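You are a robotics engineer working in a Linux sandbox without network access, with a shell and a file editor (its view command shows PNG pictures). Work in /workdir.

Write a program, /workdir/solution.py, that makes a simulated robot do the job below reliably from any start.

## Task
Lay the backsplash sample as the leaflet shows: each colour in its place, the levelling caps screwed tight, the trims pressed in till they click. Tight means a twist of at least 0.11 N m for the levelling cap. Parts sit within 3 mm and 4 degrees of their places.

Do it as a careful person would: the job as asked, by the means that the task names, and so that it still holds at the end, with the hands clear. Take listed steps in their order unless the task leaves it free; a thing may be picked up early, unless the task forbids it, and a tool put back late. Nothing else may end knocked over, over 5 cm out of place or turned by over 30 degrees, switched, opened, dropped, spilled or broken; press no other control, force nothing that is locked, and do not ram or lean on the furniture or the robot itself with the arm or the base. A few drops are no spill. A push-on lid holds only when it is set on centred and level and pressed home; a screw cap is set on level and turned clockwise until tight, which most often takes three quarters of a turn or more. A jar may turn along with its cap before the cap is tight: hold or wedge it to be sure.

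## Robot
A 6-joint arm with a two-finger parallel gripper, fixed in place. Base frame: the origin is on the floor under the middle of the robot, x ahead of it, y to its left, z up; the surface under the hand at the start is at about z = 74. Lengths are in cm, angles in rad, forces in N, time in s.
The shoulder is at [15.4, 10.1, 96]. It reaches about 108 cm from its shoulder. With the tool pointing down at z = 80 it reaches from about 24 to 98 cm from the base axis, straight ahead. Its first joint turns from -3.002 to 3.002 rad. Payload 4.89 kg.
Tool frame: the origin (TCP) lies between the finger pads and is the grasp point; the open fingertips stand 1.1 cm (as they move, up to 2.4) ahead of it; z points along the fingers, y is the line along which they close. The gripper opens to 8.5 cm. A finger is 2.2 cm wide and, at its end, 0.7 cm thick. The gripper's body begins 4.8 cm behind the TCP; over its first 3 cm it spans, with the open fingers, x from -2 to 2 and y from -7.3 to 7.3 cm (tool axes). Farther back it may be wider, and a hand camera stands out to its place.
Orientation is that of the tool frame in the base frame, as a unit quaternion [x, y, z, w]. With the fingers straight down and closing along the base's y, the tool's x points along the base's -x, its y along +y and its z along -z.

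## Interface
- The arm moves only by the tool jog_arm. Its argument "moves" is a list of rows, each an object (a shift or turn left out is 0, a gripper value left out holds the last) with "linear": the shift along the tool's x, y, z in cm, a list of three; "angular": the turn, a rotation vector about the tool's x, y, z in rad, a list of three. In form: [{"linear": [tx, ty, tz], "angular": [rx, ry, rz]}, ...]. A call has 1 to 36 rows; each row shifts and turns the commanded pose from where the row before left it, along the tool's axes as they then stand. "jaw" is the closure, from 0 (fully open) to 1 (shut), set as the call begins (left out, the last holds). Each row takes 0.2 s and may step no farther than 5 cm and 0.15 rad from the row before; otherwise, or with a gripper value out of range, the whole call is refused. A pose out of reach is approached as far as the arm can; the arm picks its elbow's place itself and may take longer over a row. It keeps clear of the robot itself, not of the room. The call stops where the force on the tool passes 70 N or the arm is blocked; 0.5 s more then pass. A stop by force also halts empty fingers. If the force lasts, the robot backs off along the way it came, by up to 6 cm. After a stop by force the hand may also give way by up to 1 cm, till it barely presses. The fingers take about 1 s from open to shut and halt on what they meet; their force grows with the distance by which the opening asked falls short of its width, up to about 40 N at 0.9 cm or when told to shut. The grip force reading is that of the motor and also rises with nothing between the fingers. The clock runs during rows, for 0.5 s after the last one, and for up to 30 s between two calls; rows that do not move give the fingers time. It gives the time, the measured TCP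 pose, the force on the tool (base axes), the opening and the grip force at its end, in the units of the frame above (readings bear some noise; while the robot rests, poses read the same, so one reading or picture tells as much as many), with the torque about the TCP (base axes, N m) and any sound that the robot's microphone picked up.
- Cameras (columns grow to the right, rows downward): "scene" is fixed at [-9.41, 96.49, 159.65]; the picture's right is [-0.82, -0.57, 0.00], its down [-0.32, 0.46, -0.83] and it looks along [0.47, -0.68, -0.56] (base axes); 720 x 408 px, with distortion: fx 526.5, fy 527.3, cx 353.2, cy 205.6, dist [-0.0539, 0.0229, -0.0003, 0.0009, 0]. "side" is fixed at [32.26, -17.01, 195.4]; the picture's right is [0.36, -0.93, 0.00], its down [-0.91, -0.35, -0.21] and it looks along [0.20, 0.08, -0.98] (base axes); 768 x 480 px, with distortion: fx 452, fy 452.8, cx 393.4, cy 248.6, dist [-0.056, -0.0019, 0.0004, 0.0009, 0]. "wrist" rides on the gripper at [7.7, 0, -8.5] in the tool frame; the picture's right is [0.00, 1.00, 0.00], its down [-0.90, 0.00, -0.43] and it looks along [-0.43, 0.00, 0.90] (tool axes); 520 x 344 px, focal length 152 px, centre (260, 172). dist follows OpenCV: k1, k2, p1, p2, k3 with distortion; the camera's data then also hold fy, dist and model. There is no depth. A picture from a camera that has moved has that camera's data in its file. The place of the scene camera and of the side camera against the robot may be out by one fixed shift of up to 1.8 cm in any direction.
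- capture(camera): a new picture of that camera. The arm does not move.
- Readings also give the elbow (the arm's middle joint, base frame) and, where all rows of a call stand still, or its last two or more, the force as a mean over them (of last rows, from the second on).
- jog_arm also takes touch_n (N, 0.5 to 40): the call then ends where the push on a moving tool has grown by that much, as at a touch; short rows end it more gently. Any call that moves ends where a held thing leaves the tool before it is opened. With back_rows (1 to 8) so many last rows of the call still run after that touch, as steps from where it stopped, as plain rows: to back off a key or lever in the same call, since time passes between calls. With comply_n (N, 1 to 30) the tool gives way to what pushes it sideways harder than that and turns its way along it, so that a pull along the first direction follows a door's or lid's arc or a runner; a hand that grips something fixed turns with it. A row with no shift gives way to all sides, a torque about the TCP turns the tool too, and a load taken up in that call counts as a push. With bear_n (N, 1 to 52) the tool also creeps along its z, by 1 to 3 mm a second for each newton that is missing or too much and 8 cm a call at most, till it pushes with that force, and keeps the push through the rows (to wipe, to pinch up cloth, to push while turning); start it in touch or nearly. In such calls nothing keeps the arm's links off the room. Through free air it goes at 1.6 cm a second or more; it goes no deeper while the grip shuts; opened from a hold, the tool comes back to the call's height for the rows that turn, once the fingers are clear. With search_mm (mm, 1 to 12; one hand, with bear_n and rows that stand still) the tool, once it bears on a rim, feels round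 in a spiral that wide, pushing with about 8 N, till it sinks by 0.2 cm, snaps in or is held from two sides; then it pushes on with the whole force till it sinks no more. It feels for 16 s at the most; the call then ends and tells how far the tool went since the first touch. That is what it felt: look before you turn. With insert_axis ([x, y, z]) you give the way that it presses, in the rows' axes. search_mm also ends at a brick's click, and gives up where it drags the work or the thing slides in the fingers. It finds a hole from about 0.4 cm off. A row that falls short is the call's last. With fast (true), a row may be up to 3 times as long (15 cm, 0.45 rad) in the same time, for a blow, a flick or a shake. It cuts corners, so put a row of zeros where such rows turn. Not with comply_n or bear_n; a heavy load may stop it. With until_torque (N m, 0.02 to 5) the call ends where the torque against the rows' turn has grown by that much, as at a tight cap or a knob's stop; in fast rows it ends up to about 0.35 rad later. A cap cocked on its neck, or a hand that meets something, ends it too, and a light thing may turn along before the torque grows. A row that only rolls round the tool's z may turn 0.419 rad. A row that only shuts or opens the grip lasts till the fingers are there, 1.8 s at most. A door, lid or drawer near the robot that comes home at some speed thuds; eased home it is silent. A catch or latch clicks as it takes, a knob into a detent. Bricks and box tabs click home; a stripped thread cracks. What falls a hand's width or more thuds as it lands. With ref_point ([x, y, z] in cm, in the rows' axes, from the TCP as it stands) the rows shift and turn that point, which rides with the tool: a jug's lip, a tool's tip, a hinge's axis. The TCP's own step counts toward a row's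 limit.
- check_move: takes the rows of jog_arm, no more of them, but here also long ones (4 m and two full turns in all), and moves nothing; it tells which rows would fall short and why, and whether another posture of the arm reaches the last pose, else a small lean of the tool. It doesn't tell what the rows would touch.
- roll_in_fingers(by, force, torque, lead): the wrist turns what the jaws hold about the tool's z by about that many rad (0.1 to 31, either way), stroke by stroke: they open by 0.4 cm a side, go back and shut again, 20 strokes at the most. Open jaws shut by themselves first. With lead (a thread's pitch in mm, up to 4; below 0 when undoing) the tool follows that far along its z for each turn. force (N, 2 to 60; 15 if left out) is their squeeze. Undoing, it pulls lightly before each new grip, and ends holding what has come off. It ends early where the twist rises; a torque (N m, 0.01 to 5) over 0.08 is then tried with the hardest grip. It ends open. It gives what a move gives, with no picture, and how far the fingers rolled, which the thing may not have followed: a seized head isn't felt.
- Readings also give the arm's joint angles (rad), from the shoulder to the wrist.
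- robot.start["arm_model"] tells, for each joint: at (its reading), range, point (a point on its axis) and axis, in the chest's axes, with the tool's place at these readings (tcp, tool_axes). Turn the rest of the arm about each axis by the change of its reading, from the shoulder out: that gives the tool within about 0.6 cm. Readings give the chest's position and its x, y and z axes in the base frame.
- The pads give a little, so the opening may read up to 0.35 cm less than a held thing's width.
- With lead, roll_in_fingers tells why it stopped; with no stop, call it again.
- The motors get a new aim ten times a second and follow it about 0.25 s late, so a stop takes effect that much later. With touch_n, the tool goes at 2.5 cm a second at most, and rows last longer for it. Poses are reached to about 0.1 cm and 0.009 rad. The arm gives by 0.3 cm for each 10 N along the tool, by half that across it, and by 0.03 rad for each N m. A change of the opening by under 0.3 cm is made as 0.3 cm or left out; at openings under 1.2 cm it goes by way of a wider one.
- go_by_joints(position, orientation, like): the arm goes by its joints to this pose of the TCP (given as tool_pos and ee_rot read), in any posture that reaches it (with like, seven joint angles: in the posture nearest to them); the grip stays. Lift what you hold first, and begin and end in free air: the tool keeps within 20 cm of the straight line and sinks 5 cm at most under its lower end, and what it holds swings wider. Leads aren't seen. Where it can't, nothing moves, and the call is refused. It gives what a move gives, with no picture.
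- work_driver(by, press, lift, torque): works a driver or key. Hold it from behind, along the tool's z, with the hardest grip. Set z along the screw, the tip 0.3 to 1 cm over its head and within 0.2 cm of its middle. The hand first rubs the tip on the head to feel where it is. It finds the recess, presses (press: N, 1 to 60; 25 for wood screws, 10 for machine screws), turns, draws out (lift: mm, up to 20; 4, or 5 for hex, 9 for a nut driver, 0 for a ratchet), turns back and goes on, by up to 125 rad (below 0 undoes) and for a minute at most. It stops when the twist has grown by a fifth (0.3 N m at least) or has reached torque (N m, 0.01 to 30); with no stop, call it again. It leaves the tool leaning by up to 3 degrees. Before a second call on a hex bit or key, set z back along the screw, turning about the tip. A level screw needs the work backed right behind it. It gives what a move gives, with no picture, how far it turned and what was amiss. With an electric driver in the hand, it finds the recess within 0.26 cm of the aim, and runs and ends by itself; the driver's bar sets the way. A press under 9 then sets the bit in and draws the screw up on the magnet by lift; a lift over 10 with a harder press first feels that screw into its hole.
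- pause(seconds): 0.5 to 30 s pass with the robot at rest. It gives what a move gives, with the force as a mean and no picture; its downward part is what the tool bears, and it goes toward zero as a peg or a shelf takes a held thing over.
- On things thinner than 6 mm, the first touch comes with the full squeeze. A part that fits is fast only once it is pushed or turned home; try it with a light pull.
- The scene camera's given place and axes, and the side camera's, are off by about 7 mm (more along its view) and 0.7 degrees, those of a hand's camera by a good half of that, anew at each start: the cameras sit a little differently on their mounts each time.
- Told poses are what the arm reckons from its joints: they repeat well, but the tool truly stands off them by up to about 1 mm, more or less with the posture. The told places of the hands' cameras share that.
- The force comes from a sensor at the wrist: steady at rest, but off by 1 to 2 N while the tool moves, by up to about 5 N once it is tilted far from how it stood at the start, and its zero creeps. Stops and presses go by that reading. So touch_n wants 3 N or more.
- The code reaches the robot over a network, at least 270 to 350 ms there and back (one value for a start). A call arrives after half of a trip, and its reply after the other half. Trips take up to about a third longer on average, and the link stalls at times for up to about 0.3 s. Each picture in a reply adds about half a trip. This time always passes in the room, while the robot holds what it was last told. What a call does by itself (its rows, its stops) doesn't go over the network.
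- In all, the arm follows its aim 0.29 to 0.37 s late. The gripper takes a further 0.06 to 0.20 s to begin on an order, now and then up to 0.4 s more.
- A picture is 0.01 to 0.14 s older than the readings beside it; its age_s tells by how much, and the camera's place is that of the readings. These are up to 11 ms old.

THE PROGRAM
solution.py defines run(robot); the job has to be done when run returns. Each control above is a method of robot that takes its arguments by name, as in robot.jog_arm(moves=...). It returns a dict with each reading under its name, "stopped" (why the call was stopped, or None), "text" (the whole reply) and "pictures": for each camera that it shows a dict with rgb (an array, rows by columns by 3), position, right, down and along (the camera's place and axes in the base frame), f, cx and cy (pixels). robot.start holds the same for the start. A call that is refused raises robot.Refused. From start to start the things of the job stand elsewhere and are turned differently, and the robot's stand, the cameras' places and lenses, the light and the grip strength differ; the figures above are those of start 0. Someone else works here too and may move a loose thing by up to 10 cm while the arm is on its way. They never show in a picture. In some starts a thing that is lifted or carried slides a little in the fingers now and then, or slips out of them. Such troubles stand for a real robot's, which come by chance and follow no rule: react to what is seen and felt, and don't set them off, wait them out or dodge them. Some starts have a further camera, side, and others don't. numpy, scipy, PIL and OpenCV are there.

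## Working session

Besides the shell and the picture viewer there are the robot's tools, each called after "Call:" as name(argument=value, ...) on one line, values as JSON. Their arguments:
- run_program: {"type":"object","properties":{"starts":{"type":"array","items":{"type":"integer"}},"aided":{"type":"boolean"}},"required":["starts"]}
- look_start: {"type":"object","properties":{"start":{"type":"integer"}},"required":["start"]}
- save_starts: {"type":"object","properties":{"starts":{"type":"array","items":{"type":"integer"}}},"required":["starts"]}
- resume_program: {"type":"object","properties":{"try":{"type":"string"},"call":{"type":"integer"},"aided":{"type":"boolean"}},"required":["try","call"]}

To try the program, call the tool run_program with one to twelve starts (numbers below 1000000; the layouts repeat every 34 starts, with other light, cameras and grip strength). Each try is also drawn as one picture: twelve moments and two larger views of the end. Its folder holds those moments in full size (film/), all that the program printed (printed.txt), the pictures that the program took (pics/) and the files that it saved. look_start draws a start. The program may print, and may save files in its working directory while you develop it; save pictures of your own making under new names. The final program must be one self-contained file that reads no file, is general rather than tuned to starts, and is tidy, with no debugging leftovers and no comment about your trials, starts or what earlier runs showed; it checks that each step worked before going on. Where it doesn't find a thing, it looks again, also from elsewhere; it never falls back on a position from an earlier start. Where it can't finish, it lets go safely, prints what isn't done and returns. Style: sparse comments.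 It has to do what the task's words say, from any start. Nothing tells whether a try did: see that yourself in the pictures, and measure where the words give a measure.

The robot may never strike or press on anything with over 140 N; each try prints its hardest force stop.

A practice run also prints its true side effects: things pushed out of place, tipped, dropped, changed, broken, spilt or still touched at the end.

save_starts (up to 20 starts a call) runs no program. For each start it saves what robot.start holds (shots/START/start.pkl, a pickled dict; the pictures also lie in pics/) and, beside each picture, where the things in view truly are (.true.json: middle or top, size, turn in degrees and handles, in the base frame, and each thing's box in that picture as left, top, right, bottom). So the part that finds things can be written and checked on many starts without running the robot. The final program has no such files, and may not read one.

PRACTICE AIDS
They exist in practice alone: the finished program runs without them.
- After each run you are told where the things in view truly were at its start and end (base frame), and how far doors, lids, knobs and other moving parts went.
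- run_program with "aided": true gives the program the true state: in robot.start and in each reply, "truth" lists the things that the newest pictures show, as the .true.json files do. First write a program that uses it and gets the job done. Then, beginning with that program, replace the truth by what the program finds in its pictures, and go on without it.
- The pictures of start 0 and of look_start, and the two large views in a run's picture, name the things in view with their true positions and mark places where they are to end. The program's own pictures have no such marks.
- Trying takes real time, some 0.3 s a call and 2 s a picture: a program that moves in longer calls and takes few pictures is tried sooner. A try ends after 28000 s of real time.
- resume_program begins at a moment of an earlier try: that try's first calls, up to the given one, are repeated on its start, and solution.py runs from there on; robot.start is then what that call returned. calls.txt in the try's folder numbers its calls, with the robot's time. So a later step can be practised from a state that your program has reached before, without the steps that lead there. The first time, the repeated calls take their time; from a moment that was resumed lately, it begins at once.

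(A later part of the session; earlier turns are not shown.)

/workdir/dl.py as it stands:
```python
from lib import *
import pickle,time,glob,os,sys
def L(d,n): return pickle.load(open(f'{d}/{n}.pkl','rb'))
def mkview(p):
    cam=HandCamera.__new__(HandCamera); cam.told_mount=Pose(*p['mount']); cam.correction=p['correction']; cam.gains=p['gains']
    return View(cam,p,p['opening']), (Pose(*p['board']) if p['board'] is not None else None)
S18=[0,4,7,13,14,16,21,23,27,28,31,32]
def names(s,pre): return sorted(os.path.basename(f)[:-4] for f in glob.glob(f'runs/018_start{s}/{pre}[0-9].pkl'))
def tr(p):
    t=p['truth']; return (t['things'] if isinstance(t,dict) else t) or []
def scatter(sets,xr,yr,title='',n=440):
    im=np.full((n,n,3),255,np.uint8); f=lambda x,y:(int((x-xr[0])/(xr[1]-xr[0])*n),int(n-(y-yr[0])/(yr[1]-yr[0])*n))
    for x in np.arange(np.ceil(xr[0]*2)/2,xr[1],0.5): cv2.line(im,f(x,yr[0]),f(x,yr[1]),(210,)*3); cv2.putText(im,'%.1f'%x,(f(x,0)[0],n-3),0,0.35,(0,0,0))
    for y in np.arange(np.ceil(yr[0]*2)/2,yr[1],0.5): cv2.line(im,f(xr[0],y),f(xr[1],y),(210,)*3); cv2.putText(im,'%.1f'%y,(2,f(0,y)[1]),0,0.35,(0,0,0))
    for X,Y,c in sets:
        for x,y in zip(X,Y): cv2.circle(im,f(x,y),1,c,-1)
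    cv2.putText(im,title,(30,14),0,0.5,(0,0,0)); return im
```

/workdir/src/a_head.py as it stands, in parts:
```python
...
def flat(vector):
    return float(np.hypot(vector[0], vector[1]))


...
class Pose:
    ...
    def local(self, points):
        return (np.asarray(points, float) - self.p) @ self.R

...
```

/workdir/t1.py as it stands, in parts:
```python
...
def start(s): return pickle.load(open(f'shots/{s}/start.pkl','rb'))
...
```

```bash
cd /workdir && awk '/c75 /,/c86 /' runs/028_start125/log.txt | cut -c1-200; sed -n '80,87p' runs/028_start125/calls.txt | cut -c1-420; ls runs/028_start125 | grep -v pkl
```

```text
  c75 PIC p24 _look4<look_at
STRAY white tile p24 at [-2.1, -1.2, 2.5] fill 0.98 err [-0.0, 0.0, 0.0] yaw -1 tilt 24/22
fetch white tile True (0.7, 7.8, [-0.0, 0.0, 0.5])
  c76 t184 grip<pick p [72.07, 17.87, 91.03] y-1.548 F [0.7, -0.1, -0.4] T [0.0, 0.08, -0.01] op 7.74/0  
  c77 t192 go<pick p [73.5, 16.48, 83.33] y1.278 F [1.0, -0.8, 0.2] T [0.1, 0.1, 0.01] op 7.74/0  
  c78 t195 touch<pick p [72.23, 16.81, 80.39] y1.276 F [1.2, -0.6, 0.5] T [0.07, 0.1, 0.01] op 7.74/0  
  c79 t197 grip<pick p [72.23, 16.81, 80.4] y1.276 F [1.2, -0.5, 0.7] T [0.06, 0.1, 0.02] op 4.99/34  
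  c80 t200 touch<pick p [72.18, 16.82, 81.36] y1.276 F [0.9, -0.5, -1.8] T [0.07, 0.12, -0.03] op 4.99/35  
  c81 t201 rise<pick p [72.25, 16.74, 84.35] y1.276 F [1.2, -0.6, -1.4] T [0.06, 0.14, -0.03] op 4.99/34  
  c82 t205 go<put_down p [54.62, 17.98, 78.62] y1.275 F [1.1, -0.1, -1.2] T [0.01, 0.15, -0.01] op 4.99/34  
  c83 t207 touch<sink p [54.78, 17.96, 77.27] y1.277 F [2.2, 0.5, 2.5] T [-0.02, 0.08, -0.02] op 3.14/0 stopped in row 9: the force on the tool passed its limit at  
  c84 t210 grip<let_go p [54.76, 17.98, 77.42] y1.277 F [0.9, -0.1, -0.4] T [0.0, 0.12, -0.01] op 4.32/0  
  c85 t212 rise<let_go p [54.68, 17.99, 79.53] y1.277 F [0.9, -0.2, -1.3] T [0.02, 0.12, -0.02] op 4.32/0  
  c86 t213 grip<look_at p [54.68, 17.99, 79.52] y1.277 F [1.1, -0.3, -1.0] T [0.03, 0.14, -0.02] op 7.04/0  
80 199.6 s jog_arm
81 201.2 s jog_arm
82 204.6 s jog_arm
83 207.0 s jog_arm
84 209.5 s jog_arm
85 211.5 s jog_arm
86 213.4 s jog_arm
87 217.7 s jog_arm
calls.txt
film
film.png
log.txt
pics
printed.txt
solution.py
```

```bash
cd /workdir && grep -n -A14 'def resumed' x0.py; python3 - <<'E'
from dl import *
d='runs/028_start125'
for n in ('p24','p25','p26','p29'):
    p=L(d,n); v,b=mkview(p)
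    for t in tr(p):
        if 'tile' in t['name'] and flat(b.local(t['centre'])-[-2,-8,0])<14: print(n,p['who'][1:3],t['centre'],t['yaw'],t.get('tilt'),b.local(t['centre']).round(1))
s=L(d,'s24'); print(s['found'][2],s['found'][3].round(2))
E
ls runs/028_start125/film runs/028_start125/pics | head -30
```

```text
18:def resumed(robot):
19-    class R2:
20-        def __getattr__(s, k): return getattr(robot, k)
21-    HandCamera.__init__ = lambda s, start: s.__dict__.update(told_mount=Pose(np.array([7.7, 0, -8.5]), np.eye(3)), correction=np.zeros(6), gains=np.ones(3, np.float32))
22-    r = R2(); r.start = robot.jog_arm(moves=[STILL]); return Arm(r)
23-B = level_pose([62.62, 9.95, 76], BOARD.yaw)
24-def put_short(arm, c, z0, side=1):
25-    yaw = BOARD.yaw+np.pi/2; h = 2.41+1.65
26-    arm.grip(3.5); trav(arm, [c[0], c[1], z0+h], yaw, 85); arm.grip(0); arm.shift(UP*3)
27-    trav(arm, B([side*16.3, 0, h+1]), yaw, 85)
28-    for du, dv in ((0, 0), (0, 0.1), (0, -0.1), (0.1, 0), (-0.1, 0), (0.1, 0.1), (-0.1, -0.1), (0.1, -0.1), (-0.1, 0.1)):
29-        arm.move(Pose(B([side*16.3+du, dv, h+0.25]), upright(yaw))); t0 = arm.torque
30-        arm.shift(-UP*0.8, step=0.1, touch_n=4); z = B.local(arm.pose.p)[2]-h; dbg('try', du, dv, _r(B.local(arm.pose.p)), round(z, 2))
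31-        if z < -0.3: break
32-        arm.shift(UP*0.3, settle=0)
p24 ['look_at', 'locate'] [71.4, 17.0, 78.4] -106.0 22 [-2.  -1.2  2.4]
p24 ['look_at', 'locate'] [72.6, 15.0, 76.5] -90.0 0 [-0.   0.   0.5]
p25 ['look_at', 'track_board'] [57.0, 17.1, 74.5] -108.0 0 [ -2.1 -15.6  -1.5]
p25 ['look_at', 'track_board'] [72.6, 15.0, 76.5] -90.0 0 [-0.   0.   0.5]
p26 ['look_at', 'locate'] [57.0, 17.1, 74.5] -108.0 0 [ -2.1 -15.6  -1.5]
p26 ['look_at', 'locate'] [72.6, 15.0, 76.5] -90.0 0 [-0.   0.   0.5]
p29 ['look_at', 'locate'] [57.0, 17.1, 74.5] -108.0 0 [ -2.1 -15.6  -1.5]
p29 ['look_at', 'locate'] [72.6, 15.0, 76.5] -90.0 0 [-0.   0.   0.5]
[71.18778123 17.10405771 77.95859108] [[ 0.29 -0.88  0.39]
 [ 0.96  0.26 -0.11]
 [-0.01  0.4   0.91]]
runs/028_start125/film:
00_0s.png
01_63s.png
02_113s.png
03_192s.png
04_312s.png
05_434s.png
06_668s.png
07_871s.png
08_1166s.png
09_1495s.png
10_1751s.png
11_2097s.png

runs/028_start125/pics:
000_scene.json
000_scene.png
000_side.json
000_side.png
000_wrist.json
000_wrist.png
002_wrist.json
002_wrist.png
005_wrist.json
005_wrist.png
007_wrist.json
007_wrist.png
010_wrist.json
010_wrist.png
012_wrist.json
```

```bash
cd /workdir && cat > x20.py <<'E'
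def run(robot):
    print(robot.start['text'])
    d=robot.capture(camera='wrist'); t=d['truth']; t=t['things'] if isinstance(t,dict) else t
    print([x for x in t if 'tile' in x['name'] and abs(x['centre'][0]-56)<5 and abs(x['centre'][1]-17)<5])
E
cp x20.py solution.py
```

```text
(no output)
```

Call:
resume_program(try="028_start125", call=83, aided=true)

```text
start 125: the program ran to its end; ended at 208 s after 1 calls; force stops 1, the hardest at 139 N; side effects: tiles tile3 is still touched; picture: runs/029_start125/film.png
truly, at the start (base frame, cm): backsplash tile middle [60.9, 67.6, 74.5], turned -11.0 degrees; backsplash tile middle [88.5, 41.2, 74.5], turned -10.0 degrees; backsplash tile middle [81.8, 67.9, 74.5], turned 95.0 degrees; backsplash tile middle [61.7, -18.2, 74.5], turned -169.0 degrees; backsplash tile middle [57.6, 42.9, 74.5], turned -83.0 degrees; backsplash tile middle [70.3, 53.4, 74.5], turned 86.0 degrees; backsplash tile middle [89.5, 50.7, 74.5], turned 8.0 degrees; backsplash tile middle [74.9, -11.2, 74.5], turned 29.0 degrees; backsplash tile middle [64.0, -31.4, 74.5], turned 160.0 degrees; levelling cap middle [71.7, -39.0, 75.3], turned 79.0 degrees; levelling cap middle [54.1, -1.5, 75.3], turned -159.0 degrees; levelling cap middle [100.9, -15.6, 75.3], turned 101.0 degrees; levelling cap middle [73.3, -20.3, 75.3], turned -31.0 degrees; long trim middle [90.8, 11.6, 75.2], turned -107.0 degrees; short trim middle [92.3, -15.3, 74.7], turned -178.0 degrees; short trim middle [86.3, -15.5, 75.2], turned -15.0 degrees
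truly, at the end (base frame, cm): backsplash tile middle [60.9, 67.6, 74.5], turned -11.0 degrees; backsplash tile middle [88.5, 41.2, 74.5], turned -10.0 degrees; backsplash tile middle [81.8, 67.9, 74.5], turned 95.0 degrees; backsplash tile middle [56.7, 17.2, 74.5], turned -107.0 degrees; backsplash tile middle [72.6, 15.0, 76.5], turned -90.0 degrees; backsplash tile middle [70.3, 53.4, 74.5], turned 86.0 degrees; backsplash tile middle [89.5, 50.7, 74.5], turned 8.0 degrees; backsplash tile middle [74.9, -11.2, 74.5], turned 29.0 degrees; backsplash tile middle [64.0, -31.4, 74.5], turned 160.0 degrees; levelling cap middle [71.7, -39.0, 75.3], turned 79.0 degrees; levelling cap middle [54.1, -1.5, 75.3], turned -159.0 degrees; levelling cap middle [100.9, -15.6, 75.3], turned 101.0 degrees; levelling cap middle [73.3, -20.3, 75.3], turned -31.0 degrees; long trim middle [90.8, 11.6, 75.2], turned -107.0 degrees; short trim middle [92.3, -15.3, 74.7], turned -178.0 degrees; short trim middle [86.3, -15.5, 75.2], turned -15.0 degrees
time: 207.0
tool_pos: [54.8, 17.93, 77.26]
ee_rot: [-0.596, 0.803, -0.003, 0.0]
contact_force: [2.2, 0.5, 2.5]
ft_torque: [-0.02, 0.08, -0.02]
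opening: 3.14
finger_force: 0.3
joint angles: [0.094, 0.454, 0.0, 2.107, 2.564, 1.576, -1.182]
elbow: [24.5, 2.5, 134.2]
joints allow a turn about the tool's z of: [4.189, -1.745]
chest position: [0.04, -0.02, 96.0]
chest axes: [[1.0, 0.0, 0.0001], [0.0, 1.0, 0.0003], [-0.0001, -0.0003, 1.0]]
stops so far: 1, the hardest at 139 N
stopped in row 9: the force on the tool passed its limit at 139 N (the readings are from after the stop); the commanded pose is now the measured one
[{'name': 'backsplash tile', 'centre': [56.5, 17.3, 74.5], 'size': [10.0, 5.0, 1.0], 'yaw': -107.0, 'tilt': 0, 'foot_top_z': [74.0, 75.0]}]
```

Call:
resume_program(try="028_start125", call=82, aided=true)

```text
start 125: the program ran to its end; ended at 205 s after 1 calls; force stops 0; side effects: tiles tile3 is still touched; picture: runs/030_start125/film.png
truly, at the start (base frame, cm): backsplash tile middle [60.9, 67.6, 74.5], turned -11.0 degrees; backsplash tile middle [88.5, 41.2, 74.5], turned -10.0 degrees; backsplash tile middle [81.8, 67.9, 74.5], turned 95.0 degrees; backsplash tile middle [61.7, -18.2, 74.5], turned -169.0 degrees; backsplash tile middle [57.6, 42.9, 74.5], turned -83.0 degrees; backsplash tile middle [70.3, 53.4, 74.5], turned 86.0 degrees; backsplash tile middle [89.5, 50.7, 74.5], turned 8.0 degrees; backsplash tile middle [74.9, -11.2, 74.5], turned 29.0 degrees; backsplash tile middle [64.0, -31.4, 74.5], turned 160.0 degrees; levelling cap middle [71.7, -39.0, 75.3], turned 79.0 degrees; levelling cap middle [54.1, -1.5, 75.3], turned -159.0 degrees; levelling cap middle [100.9, -15.6, 75.3], turned 101.0 degrees; levelling cap middle [73.3, -20.3, 75.3], turned -31.0 degrees; long trim middle [90.8, 11.6, 75.2], turned -107.0 degrees; short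 trim middle [92.3, -15.3, 74.7], turned -178.0 degrees; short trim middle [86.3, -15.5, 75.2], turned -15.0 degrees
truly, at the end (base frame, cm): backsplash tile middle [60.9, 67.6, 74.5], turned -11.0 degrees; backsplash tile middle [88.5, 41.2, 74.5], turned -10.0 degrees; backsplash tile middle [81.8, 67.9, 74.5], turned 95.0 degrees; backsplash tile middle [54.6, 17.9, 76.4], turned -107.0 degrees; backsplash tile middle [72.6, 15.0, 76.5], turned -90.0 degrees; backsplash tile middle [70.3, 53.4, 74.5], turned 86.0 degrees; backsplash tile middle [89.5, 50.7, 74.5], turned 8.0 degrees; backsplash tile middle [74.9, -11.2, 74.5], turned 29.0 degrees; backsplash tile middle [64.0, -31.4, 74.5], turned 160.0 degrees; levelling cap middle [71.7, -39.0, 75.3], turned 79.0 degrees; levelling cap middle [54.1, -1.5, 75.3], turned -159.0 degrees; levelling cap middle [100.9, -15.6, 75.3], turned 101.0 degrees; levelling cap middle [73.3, -20.3, 75.3], turned -31.0 degrees; long trim middle [90.8, 11.6, 75.2], turned -107.0 degrees; short trim middle [92.3, -15.3, 74.7], turned -178.0 degrees; short trim middle [86.3, -15.5, 75.2], turned -15.0 degrees
time: 204.6
tool_pos: [54.63, 17.97, 78.6]
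ee_rot: [-0.595, 0.803, -0.002, -0.002]
contact_force: [1.1, -0.1, -1.2]
mean force: [1.44, -0.04, -1.68]
ft_torque: [0.01, 0.15, -0.01]
opening: 4.99
finger_force: 34.0
joint angles: [0.094, 0.422, 0.0, 2.101, 2.522, 1.574, -1.18]
elbow: [23.3, 2.31, 134.8]
joints allow a turn about the tool's z of: [4.189, -1.745]
chest position: [0.04, 0.0, 96.0]
chest axes: [[1.0, 0.0, 0.0], [0.0, 1.0, 0.0], [0.0, 0.0, 1.0]]
[{'name': 'backsplash tile', 'centre': [54.6, 17.9, 76.4], 'size': [10.0, 5.0, 1.0], 'yaw': -107.0, 'tilt': 2, 'foot_top_z': [75.8, 77.0]}]
```

```bash
cd /workdir && cat > solution.py <<'E'
def run(robot):
    for k in range(11):
        r=robot.jog_arm(moves=[{'linear':[0,0,0.25]}],touch_n=4)
        d=robot.capture(camera='wrist'); t=d['truth']; t=t['things'] if isinstance(t,dict) else t
        print(r['time'],r['tool_pos'][2],r['contact_force'],r['opening'],r['finger_force'],(r['stopped'] or '')[:60],[(x['centre'],x['tilt']) for x in t if 'tile' in x['name'] and abs(x['centre'][0]-56)<5 and abs(x['centre'][1]-17)<5])
        if r['stopped']: break
E
```

```text
(no output)
```

Call:
resume_program(try="028_start125", call=82, aided=true)

```text
start 125: the program ran to its end; ended at 214 s after 10 calls; force stops 0; side effects: tiles tile3 is still touched; picture: runs/031_start125/film.png
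truly, at the start (base frame, cm): backsplash tile middle [60.9, 67.6, 74.5], turned -11.0 degrees; backsplash tile middle [88.5, 41.2, 74.5], turned -10.0 degrees; backsplash tile middle [81.8, 67.9, 74.5], turned 95.0 degrees; backsplash tile middle [61.7, -18.2, 74.5], turned -169.0 degrees; backsplash tile middle [57.6, 42.9, 74.5], turned -83.0 degrees; backsplash tile middle [70.3, 53.4, 74.5], turned 86.0 degrees; backsplash tile middle [89.5, 50.7, 74.5], turned 8.0 degrees; backsplash tile middle [74.9, -11.2, 74.5], turned 29.0 degrees; backsplash tile middle [64.0, -31.4, 74.5], turned 160.0 degrees; levelling cap middle [71.7, -39.0, 75.3], turned 79.0 degrees; levelling cap middle [54.1, -1.5, 75.3], turned -159.0 degrees; levelling cap middle [100.9, -15.6, 75.3], turned 101.0 degrees; levelling cap middle [73.3, -20.3, 75.3], turned -31.0 degrees; long trim middle [90.8, 11.6, 75.2], turned -107.0 degrees; short trim middle [92.3, -15.3, 74.7], turned -178.0 degrees; short trim middle [86.3, -15.5, 75.2], turned -15.0 degrees
truly, at the end (base frame, cm): backsplash tile middle [60.9, 67.6, 74.5], turned -11.0 degrees; backsplash tile middle [88.5, 41.2, 74.5], turned -10.0 degrees; backsplash tile middle [81.8, 67.9, 74.5], turned 95.0 degrees; backsplash tile middle [55.7, 17.6, 74.5], turned -107.0 degrees; backsplash tile middle [72.6, 15.0, 76.5], turned -90.0 degrees; backsplash tile middle [70.3, 53.4, 74.5], turned 86.0 degrees; backsplash tile middle [89.5, 50.7, 74.5], turned 8.0 degrees; backsplash tile middle [74.9, -11.2, 74.5], turned 29.0 degrees; backsplash tile middle [64.0, -31.4, 74.5], turned 160.0 degrees; levelling cap middle [71.7, -39.0, 75.3], turned 79.0 degrees; levelling cap middle [54.1, -1.5, 75.3], turned -159.0 degrees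; levelling cap middle [100.9, -15.6, 75.3], turned 101.0 degrees; levelling cap middle [73.3, -20.3, 75.3], turned -31.0 degrees; long trim middle [90.8, 11.6, 75.2], turned -107.0 degrees; short trim middle [92.3, -15.3, 74.7], turned -178.0 degrees; short trim middle [86.3, -15.5, 75.2], turned -15.0 degrees
205.7 78.37 [1.3, 0.1, -1.6] 4.99 34.3  [([54.6, 17.9, 76.2], 2)]
207.6 78.15 [0.9, -0.2, -0.9] 4.99 34.4  [([54.6, 17.9, 76.0], 2)]
209.3 77.91 [1.2, -0.6, -1.1] 4.99 34.3  [([54.6, 17.9, 75.7], 2)]
211.2 77.68 [1.2, -0.4, -0.9] 4.99 34.6  [([54.6, 17.9, 75.5], 2)]
213.2 77.38 [1.2, -0.5, -0.6] 3.33 1.6 stopped in row 1: the held thing left the tool; the commande [([55.7, 17.6, 74.5], 0)]
```

```bash
cd /workdir && cat > x21.py <<'E'
def run(robot):
    if ASK is not None: r=robot.jog_arm(moves=[{'linear':[0,0,0]}],jaw=1-ASK/8.52); print(r['opening'],r['finger_force'])
    r=robot.jog_arm(moves=[{'linear':[0,0,STEP]}]*int(3.5/STEP)+[{'linear':[0,0,0]}]*2,touch_n=4)
    d=robot.capture(camera='wrist'); t=d['truth']; t=t['things'] if isinstance(t,dict) else t
    print(r['time'],r['tool_pos'][2],r['contact_force'],r['opening'],r['finger_force'],(r['stopped'] or '')[:70],[(x['centre'],x['tilt']) for x in t if 'tile' in x['name'] and abs(x['centre'][0]-56)<5 and abs(x['centre'][1]-17)<5])
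E
(echo "ASK,STEP=None,0.25"; cat x21.py) > solution.py
```

```text
(no output)
```

Call:
resume_program(try="028_start125", call=82, aided=true)

```text
start 125: the program ran to its end; ended at 208 s after 2 calls; force stops 0; side effects: tiles tile3 is still touched; picture: runs/032_start125/film.png
truly, at the start (base frame, cm): backsplash tile middle [60.9, 67.6, 74.5], turned -11.0 degrees; backsplash tile middle [88.5, 41.2, 74.5], turned -10.0 degrees; backsplash tile middle [81.8, 67.9, 74.5], turned 95.0 degrees; backsplash tile middle [61.7, -18.2, 74.5], turned -169.0 degrees; backsplash tile middle [57.6, 42.9, 74.5], turned -83.0 degrees; backsplash tile middle [70.3, 53.4, 74.5], turned 86.0 degrees; backsplash tile middle [89.5, 50.7, 74.5], turned 8.0 degrees; backsplash tile middle [74.9, -11.2, 74.5], turned 29.0 degrees; backsplash tile middle [64.0, -31.4, 74.5], turned 160.0 degrees; levelling cap middle [71.7, -39.0, 75.3], turned 79.0 degrees; levelling cap middle [54.1, -1.5, 75.3], turned -159.0 degrees; levelling cap middle [100.9, -15.6, 75.3], turned 101.0 degrees; levelling cap middle [73.3, -20.3, 75.3], turned -31.0 degrees; long trim middle [90.8, 11.6, 75.2], turned -107.0 degrees; short trim middle [92.3, -15.3, 74.7], turned -178.0 degrees; short trim middle [86.3, -15.5, 75.2], turned -15.0 degrees
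truly, at the end (base frame, cm): backsplash tile middle [60.9, 67.6, 74.5], turned -11.0 degrees; backsplash tile middle [88.5, 41.2, 74.5], turned -10.0 degrees; backsplash tile middle [81.8, 67.9, 74.5], turned 95.0 degrees; backsplash tile middle [54.6, 18.0, 74.6], turned -107.0 degrees; backsplash tile middle [72.6, 15.0, 76.5], turned -90.0 degrees; backsplash tile middle [70.3, 53.4, 74.5], turned 86.0 degrees; backsplash tile middle [89.5, 50.7, 74.5], turned 8.0 degrees; backsplash tile middle [74.9, -11.2, 74.5], turned 29.0 degrees; backsplash tile middle [64.0, -31.4, 74.5], turned 160.0 degrees; levelling cap middle [71.7, -39.0, 75.3], turned 79.0 degrees; levelling cap middle [54.1, -1.5, 75.3], turned -159.0 degrees; levelling cap middle [100.9, -15.6, 75.3], turned 101.0 degrees; levelling cap middle [73.3, -20.3, 75.3], turned -31.0 degrees; long trim middle [90.8, 11.6, 75.2], turned -107.0 degrees; short trim middle [92.3, -15.3, 74.7], turned -178.0 degrees; short trim middle [86.3, -15.5, 75.2], turned -15.0 degrees
207.3 76.75 [0.5, -0.5, 0.5] 4.99 34.3 stopped in row 10: the force on the tool changed by as much as was ask [([54.6, 18.0, 74.6], 2)]
```

```bash
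cd /workdir && (echo "ASK,STEP=4.1,0.25"; cat x21.py) > solution.py
```

```text
(no output)
```

Call:
resume_program(try="028_start125", call=82, aided=true)

```text
start 125: the program ran to its end; ended at 209 s after 3 calls; force stops 0; side effects: tiles tile3 is still touched; picture: runs/033_start125/film.png
truly, at the start (base frame, cm): backsplash tile middle [60.9, 67.6, 74.5], turned -11.0 degrees; backsplash tile middle [88.5, 41.2, 74.5], turned -10.0 degrees; backsplash tile middle [81.8, 67.9, 74.5], turned 95.0 degrees; backsplash tile middle [61.7, -18.2, 74.5], turned -169.0 degrees; backsplash tile middle [57.6, 42.9, 74.5], turned -83.0 degrees; backsplash tile middle [70.3, 53.4, 74.5], turned 86.0 degrees; backsplash tile middle [89.5, 50.7, 74.5], turned 8.0 degrees; backsplash tile middle [74.9, -11.2, 74.5], turned 29.0 degrees; backsplash tile middle [64.0, -31.4, 74.5], turned 160.0 degrees; levelling cap middle [71.7, -39.0, 75.3], turned 79.0 degrees; levelling cap middle [54.1, -1.5, 75.3], turned -159.0 degrees; levelling cap middle [100.9, -15.6, 75.3], turned 101.0 degrees; levelling cap middle [73.3, -20.3, 75.3], turned -31.0 degrees; long trim middle [90.8, 11.6, 75.2], turned -107.0 degrees; short trim middle [92.3, -15.3, 74.7], turned -178.0 degrees; short trim middle [86.3, -15.5, 75.2], turned -15.0 degrees
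truly, at the end (base frame, cm): backsplash tile middle [60.9, 67.6, 74.5], turned -11.0 degrees; backsplash tile middle [88.5, 41.2, 74.5], turned -10.0 degrees; backsplash tile middle [81.8, 67.9, 74.5], turned 95.0 degrees; backsplash tile middle [54.7, 18.0, 74.6], turned -107.0 degrees; backsplash tile middle [72.6, 15.0, 76.5], turned -90.0 degrees; backsplash tile middle [70.3, 53.4, 74.5], turned 86.0 degrees; backsplash tile middle [89.5, 50.7, 74.5], turned 8.0 degrees; backsplash tile middle [74.9, -11.2, 74.5], turned 29.0 degrees; backsplash tile middle [64.0, -31.4, 74.5], turned 160.0 degrees; levelling cap middle [71.7, -39.0, 75.3], turned 79.0 degrees; levelling cap middle [54.1, -1.5, 75.3], turned -159.0 degrees; levelling cap middle [100.9, -15.6, 75.3], turned 101.0 degrees; levelling cap middle [73.3, -20.3, 75.3], turned -31.0 degrees; long trim middle [90.8, 11.6, 75.2], turned -107.0 degrees; short trim middle [92.3, -15.3, 74.7], turned -178.0 degrees; short trim middle [86.3, -15.5, 75.2], turned -15.0 degrees
4.99 34.3
208.6 76.76 [1.0, -0.2, -0.4] 4.99 34.4 stopped in row 10: the force on the tool changed by as much as was ask [([54.7, 18.0, 74.6], 2)]
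```

```bash
cd /workdir && (echo "ASK,STEP=4.55,0.25"; cat x21.py) > solution.py
```

```text
(no output)
```

Call:
resume_program(try="028_start125", call=82, aided=true)

```text
start 125: the program ran to its end; ended at 210 s after 3 calls; force stops 0; side effects: tiles tile3 is still touched; picture: runs/034_start125/film.png
truly, at the start (base frame, cm): backsplash tile middle [60.9, 67.6, 74.5], turned -11.0 degrees; backsplash tile middle [88.5, 41.2, 74.5], turned -10.0 degrees; backsplash tile middle [81.8, 67.9, 74.5], turned 95.0 degrees; backsplash tile middle [61.7, -18.2, 74.5], turned -169.0 degrees; backsplash tile middle [57.6, 42.9, 74.5], turned -83.0 degrees; backsplash tile middle [70.3, 53.4, 74.5], turned 86.0 degrees; backsplash tile middle [89.5, 50.7, 74.5], turned 8.0 degrees; backsplash tile middle [74.9, -11.2, 74.5], turned 29.0 degrees; backsplash tile middle [64.0, -31.4, 74.5], turned 160.0 degrees; levelling cap middle [71.7, -39.0, 75.3], turned 79.0 degrees; levelling cap middle [54.1, -1.5, 75.3], turned -159.0 degrees; levelling cap middle [100.9, -15.6, 75.3], turned 101.0 degrees; levelling cap middle [73.3, -20.3, 75.3], turned -31.0 degrees; long trim middle [90.8, 11.6, 75.2], turned -107.0 degrees; short trim middle [92.3, -15.3, 74.7], turned -178.0 degrees; short trim middle [86.3, -15.5, 75.2], turned -15.0 degrees
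truly, at the end (base frame, cm): backsplash tile middle [60.9, 67.6, 74.5], turned -11.0 degrees; backsplash tile middle [88.5, 41.2, 74.5], turned -10.0 degrees; backsplash tile middle [81.8, 67.9, 74.5], turned 95.0 degrees; backsplash tile middle [54.6, 18.0, 74.6], turned -107.0 degrees; backsplash tile middle [72.6, 15.0, 76.5], turned -90.0 degrees; backsplash tile middle [70.3, 53.4, 74.5], turned 86.0 degrees; backsplash tile middle [89.5, 50.7, 74.5], turned 8.0 degrees; backsplash tile middle [74.9, -11.2, 74.5], turned 29.0 degrees; backsplash tile middle [64.0, -31.4, 74.5], turned 160.0 degrees; levelling cap middle [71.7, -39.0, 75.3], turned 79.0 degrees; levelling cap middle [54.1, -1.5, 75.3], turned -159.0 degrees; levelling cap middle [100.9, -15.6, 75.3], turned 101.0 degrees; levelling cap middle [73.3, -20.3, 75.3], turned -31.0 degrees; long trim middle [90.8, 11.6, 75.2], turned -107.0 degrees; short trim middle [92.3, -15.3, 74.7], turned -178.0 degrees; short trim middle [86.3, -15.5, 75.2], turned -15.0 degrees
4.99 21.7
209.2 76.8 [0.5, -0.5, 1.1] 4.99 21.7 stopped in row 10: the force on the tool changed by as much as was ask [([54.6, 18.0, 74.6], 2)]
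```

```bash
cd /workdir; awk '/c60[0-9] /,/c644 /' runs/028_start113/log.txt | grep -E '^(seat|slid|track)' | cut -c1-100; grep -E '^(track|FINAL.*(cap|trim))' runs/028_start113/log.txt | tail -16 | tr '\n' ';'; echo; awk '/c66[0-9] /,/c714 /' runs/028_start106/log.txt | grep -E '^(seat|slid|track)' | cut -c1-100;  grep -E '^(FINAL.*(cap|trim))' runs/028_start106/log.txt | tr '\n' ';'
```

```text
seat short 0 0.29 F [-1.8, -1.7, 6.1] spot [5.5, 1.4] Tz -8.2
seat short 1 0.26 F [-2.8, -1.3, 5.8] spot [8.0, 0.8] Tz -8.2
seat short 2 0.25 F [-2.1, -1.1, 5.5] spot [6.3, 0.1] Tz -9.2
seat short 3 0.21 F [-0.6, -0.3, 6.7] spot [-5.1, 1.2] Tz 3.0
slid 0.48 [0.8, 0.8, 0.0]
slid -0.06 [-1.5, -0.3, 1.7]
seat short 0 0.46 F [0.4, -0.2, 3.9] spot [-8.1, -0.8] Tz -0.9
seat short 1 0.55 F [1.0, -0.3, 6.4] spot [-8.4, -0.2] Tz 2.2
seat short 2 0.53 F [-0.6, 1.7, 6.1] spot [-7.4, -1.4] Tz -1.1
seat short 3 0.55 F [-2.5, -0.9, 6.5] spot [-7.3, -0.6] Tz 2.5
seat short 4 0.57 F [0.7, -0.6, 6.2] spot [-8.2, 0.6] Tz 2.2
seat short 5 0.52 F [-3.9, 0.5, 6.3] spot [-4.6, 0.0] Tz -1.0
track [0.02, -0.03] -0.02 0.92 0.88;track [-0.02, -0.01] -0.11 0.93 0.87;track [0.01, -0.05] 0.01 0.93 0.86;track [-0.03, -0.0] 0.0 0.88 0.95;track [-0.03, -0.04] 0.05 0.93 0.91;track [-0.04, 0.03] 0.07 0.93 0.93;track [-0.04, 0.01] 0.17 0.92 0.95;track [0.0, 0.0] 0.0 0.92 0;track [0.0, 0.0] 0.0 0.98 0;FINAL levelling_cap -5.29 -2.82 2.31 65.2 0;FINAL levelling_cap 5.11 -2.79 2.31 -85.8 0;FINAL levelling_cap -5.2 2.58 2.31 70.2 0;FINAL levelling_cap 5.2 2.61 2.31 22.2 0;FINAL long_trim -0.02 8.8 0.81 0.2 0;FINAL short_trim 16.31 -0.05 0.81 0.2 0;FINAL short_trim -16.4 -0.05 0.81 0.2 0;
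seat short 0 0.36 F [-1.8, 0.0, 4.5] spot [7.0, -0.7] Tz 0.0
seat short 1 0.26 F [-2.8, -0.1, 5.2] spot [7.5, 0.4] Tz 3.0
seat short 2 0.21 F [-2.0, 0.3, 5.7] spot [7.4, 0.4] Tz 2.0
seat short 3 0.2 F [-1.9, 0.0, 6.3] spot [6.1, 0.9] Tz 3.0
slid -0.15 [-0.3, -0.2, -0.6]
seat short 0 0.4 F [-1.0, -0.1, 7.6] spot [-4.5, 0.8] Tz -1.0
seat short 1 0.4 F [0.6, -0.0, 3.8] spot [-10.2, 1.1] Tz 1.0
seat short 2 0.04 F [0.2, -0.4, 0.6] spot [-3.4, -3.7] Tz -4.0
track [0.0, 0.0] 0.0 0.87 0
track [0.0, 0.0] 0.0 0.97 0
FINAL levelling_cap 5.34 -2.83 2.3 -31.5 0;FINAL levelling_cap 5.39 2.57 2.3 -7.5 0;FINAL levelling_cap -5.06 -2.74 2.3 6.5 0;FINAL levelling_cap -5.01 2.66 2.3 88.5 0;FINAL long_trim 0.24 8.71 0.8 -0.5 0;FINAL short_trim -16.13 0.05 0.8 -0.5 0;FINAL short_trim 16.47 -0.13 0.8 -0.5 0;
```

```bash
cd /workdir && awk '/c468 /,/c479 /' runs/028_start109/log.txt | cut -c1-190; grep -h '^cap on\|^searched' runs/02[78]_*/log.txt | awk '{printf "%s ",($1=="cap")?$3:"S"$2}'; echo; grep -h '^hold cap' runs/028_start109/log.txt
```

```text
  c468 t1386 grip<pick p [76.93, -30.08, 87.99] y-0.394 F [-0.9, 1.0, -0.2] T [-0.14, -0.12, 0.0] op 4.53/0  
  c469 t1389 go<pick p [77.04, -30.13, 80.43] y-0.394 F [-0.5, 0.1, 1.3] T [0.01, -0.08, -0.01] op 4.53/0  
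  c470 t1392 touch<pick p [77.05, -30.14, 77.22] y-0.394 F [-0.5, 0.8, 0.8] T [-0.1, -0.08, -0.01] op 4.53/0  
  c471 t1394 grip<pick p [77.05, -30.14, 77.23] y-0.394 F [-0.6, 0.6, 0.9] T [-0.07, -0.1, -0.01] op 2.48/34  
  c472 t1396 rise<pick p [77.02, -30.14, 80.19] y-0.394 F [-0.4, 0.5, 0.1] T [-0.06, -0.05, -0.02] op 2.48/34  
  c473 t1401 go<bring p [64.81, 19.86, 82.88] y1.568 F [-0.8, 0.9, 0.4] T [-0.09, -0.14, 0.02] op 2.40/34  
  c474 t1403 bring<screw_cap p [64.81, 19.88, 82.88] y1.568 F [-0.9, 0.8, 0.5] T [-0.06, -0.15, 0.03] op 2.40/34  
  c475 PIC p96 _look4<check_hold
hold cap  [0.12, -0.01, 0.1] [-0.0, 0.004, 0.0] 0.79
  c476 t1405 screw_cap<_run_code p [64.81, 19.89, 82.29] y1.568 F [-0.7, -0.4, 1.0] T [0.06, -0.13, 0.0] op 2.40/34  
  c477 t1408 touch<sink p [64.81, 19.92, 80.8] y1.568 F [-0.5, 0.6, 0.6] T [-0.06, -0.03, 0.0] op 2.40/34 stopped in row 12: the force on the tool changed by as much  
cap on -0.37
PROBLEM screw_cap the cap does not sit on its post
  c478 t1410 recover<_run_code p [64.81, 19.92, 80.8] y1.568 F [-0.2, 0.6, 0.4] T [-0.06, -0.03, 0.01] op 2.40/34  
  c479 t1412 rise<recover p [64.84, 19.91, 81.83] y1.568 F [-0.3, 0.2, -1.0] T [-0.01, -0.06, -0.02] op 2.40/34  
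-0.03 -0.06 -0.04 -0.04 -0.03 -0.06 -0.05 0.01 -0.03 -0.06 0.31 -0.04 -0.03 -0.08 -0.04 -0.02 -0.03 -0.06 -0.04 -0.02 -0.01 -0.06 0.01 -0.02 0.38 S-0.04 -0.04 -0.05 0.44 -0.05 -0.04 -0.01 -0.06 -0.06 -0.01 -0.05 -0.04 0.28 -0.04 -0.05 -0.04 -0.05 -0.04 -0.02 -0.02 -0.01 -0.03 -0.06 -0.08 -0.03 -0.02 -0.02 0.37 -0.06 -0.04 -0.04 -0.01 -0.02 -0.04 -0.29 -0.37 -0.02 -0.02 -0.04 -0.04 -0.05 -0.06 -0.08 0.3 -0.04 -0.03 -0.03 0.36 -0.05 -0.06 -0.04 -0.04 -0.04 0.34 0.39 -0.03 0.01 -0.01 -0.03 -0.21 -0.03 -0.04 -0.03 -0.02 -0.02 -0.01 -0.03 -0.1 0.0 -0.05 -0.03 -0.04 -0.05 
hold cap  [0.05, -0.03, -0.06] [0.0, -0.002, -0.0] 0.93
hold cap  [0.05, 0.01, -0.07] [0.0, -0.003, -0.0] 0.86
hold cap  [0.08, 0.01, 0.04] [-0.0, 0.002, 0.0] 0.85
hold cap  [0.12, -0.01, 0.1] [-0.0, 0.004, 0.0] 0.79
hold cap  [-0.01, 0.01, -0.05] [0.0, 0.002, 0.0] 0.9
```

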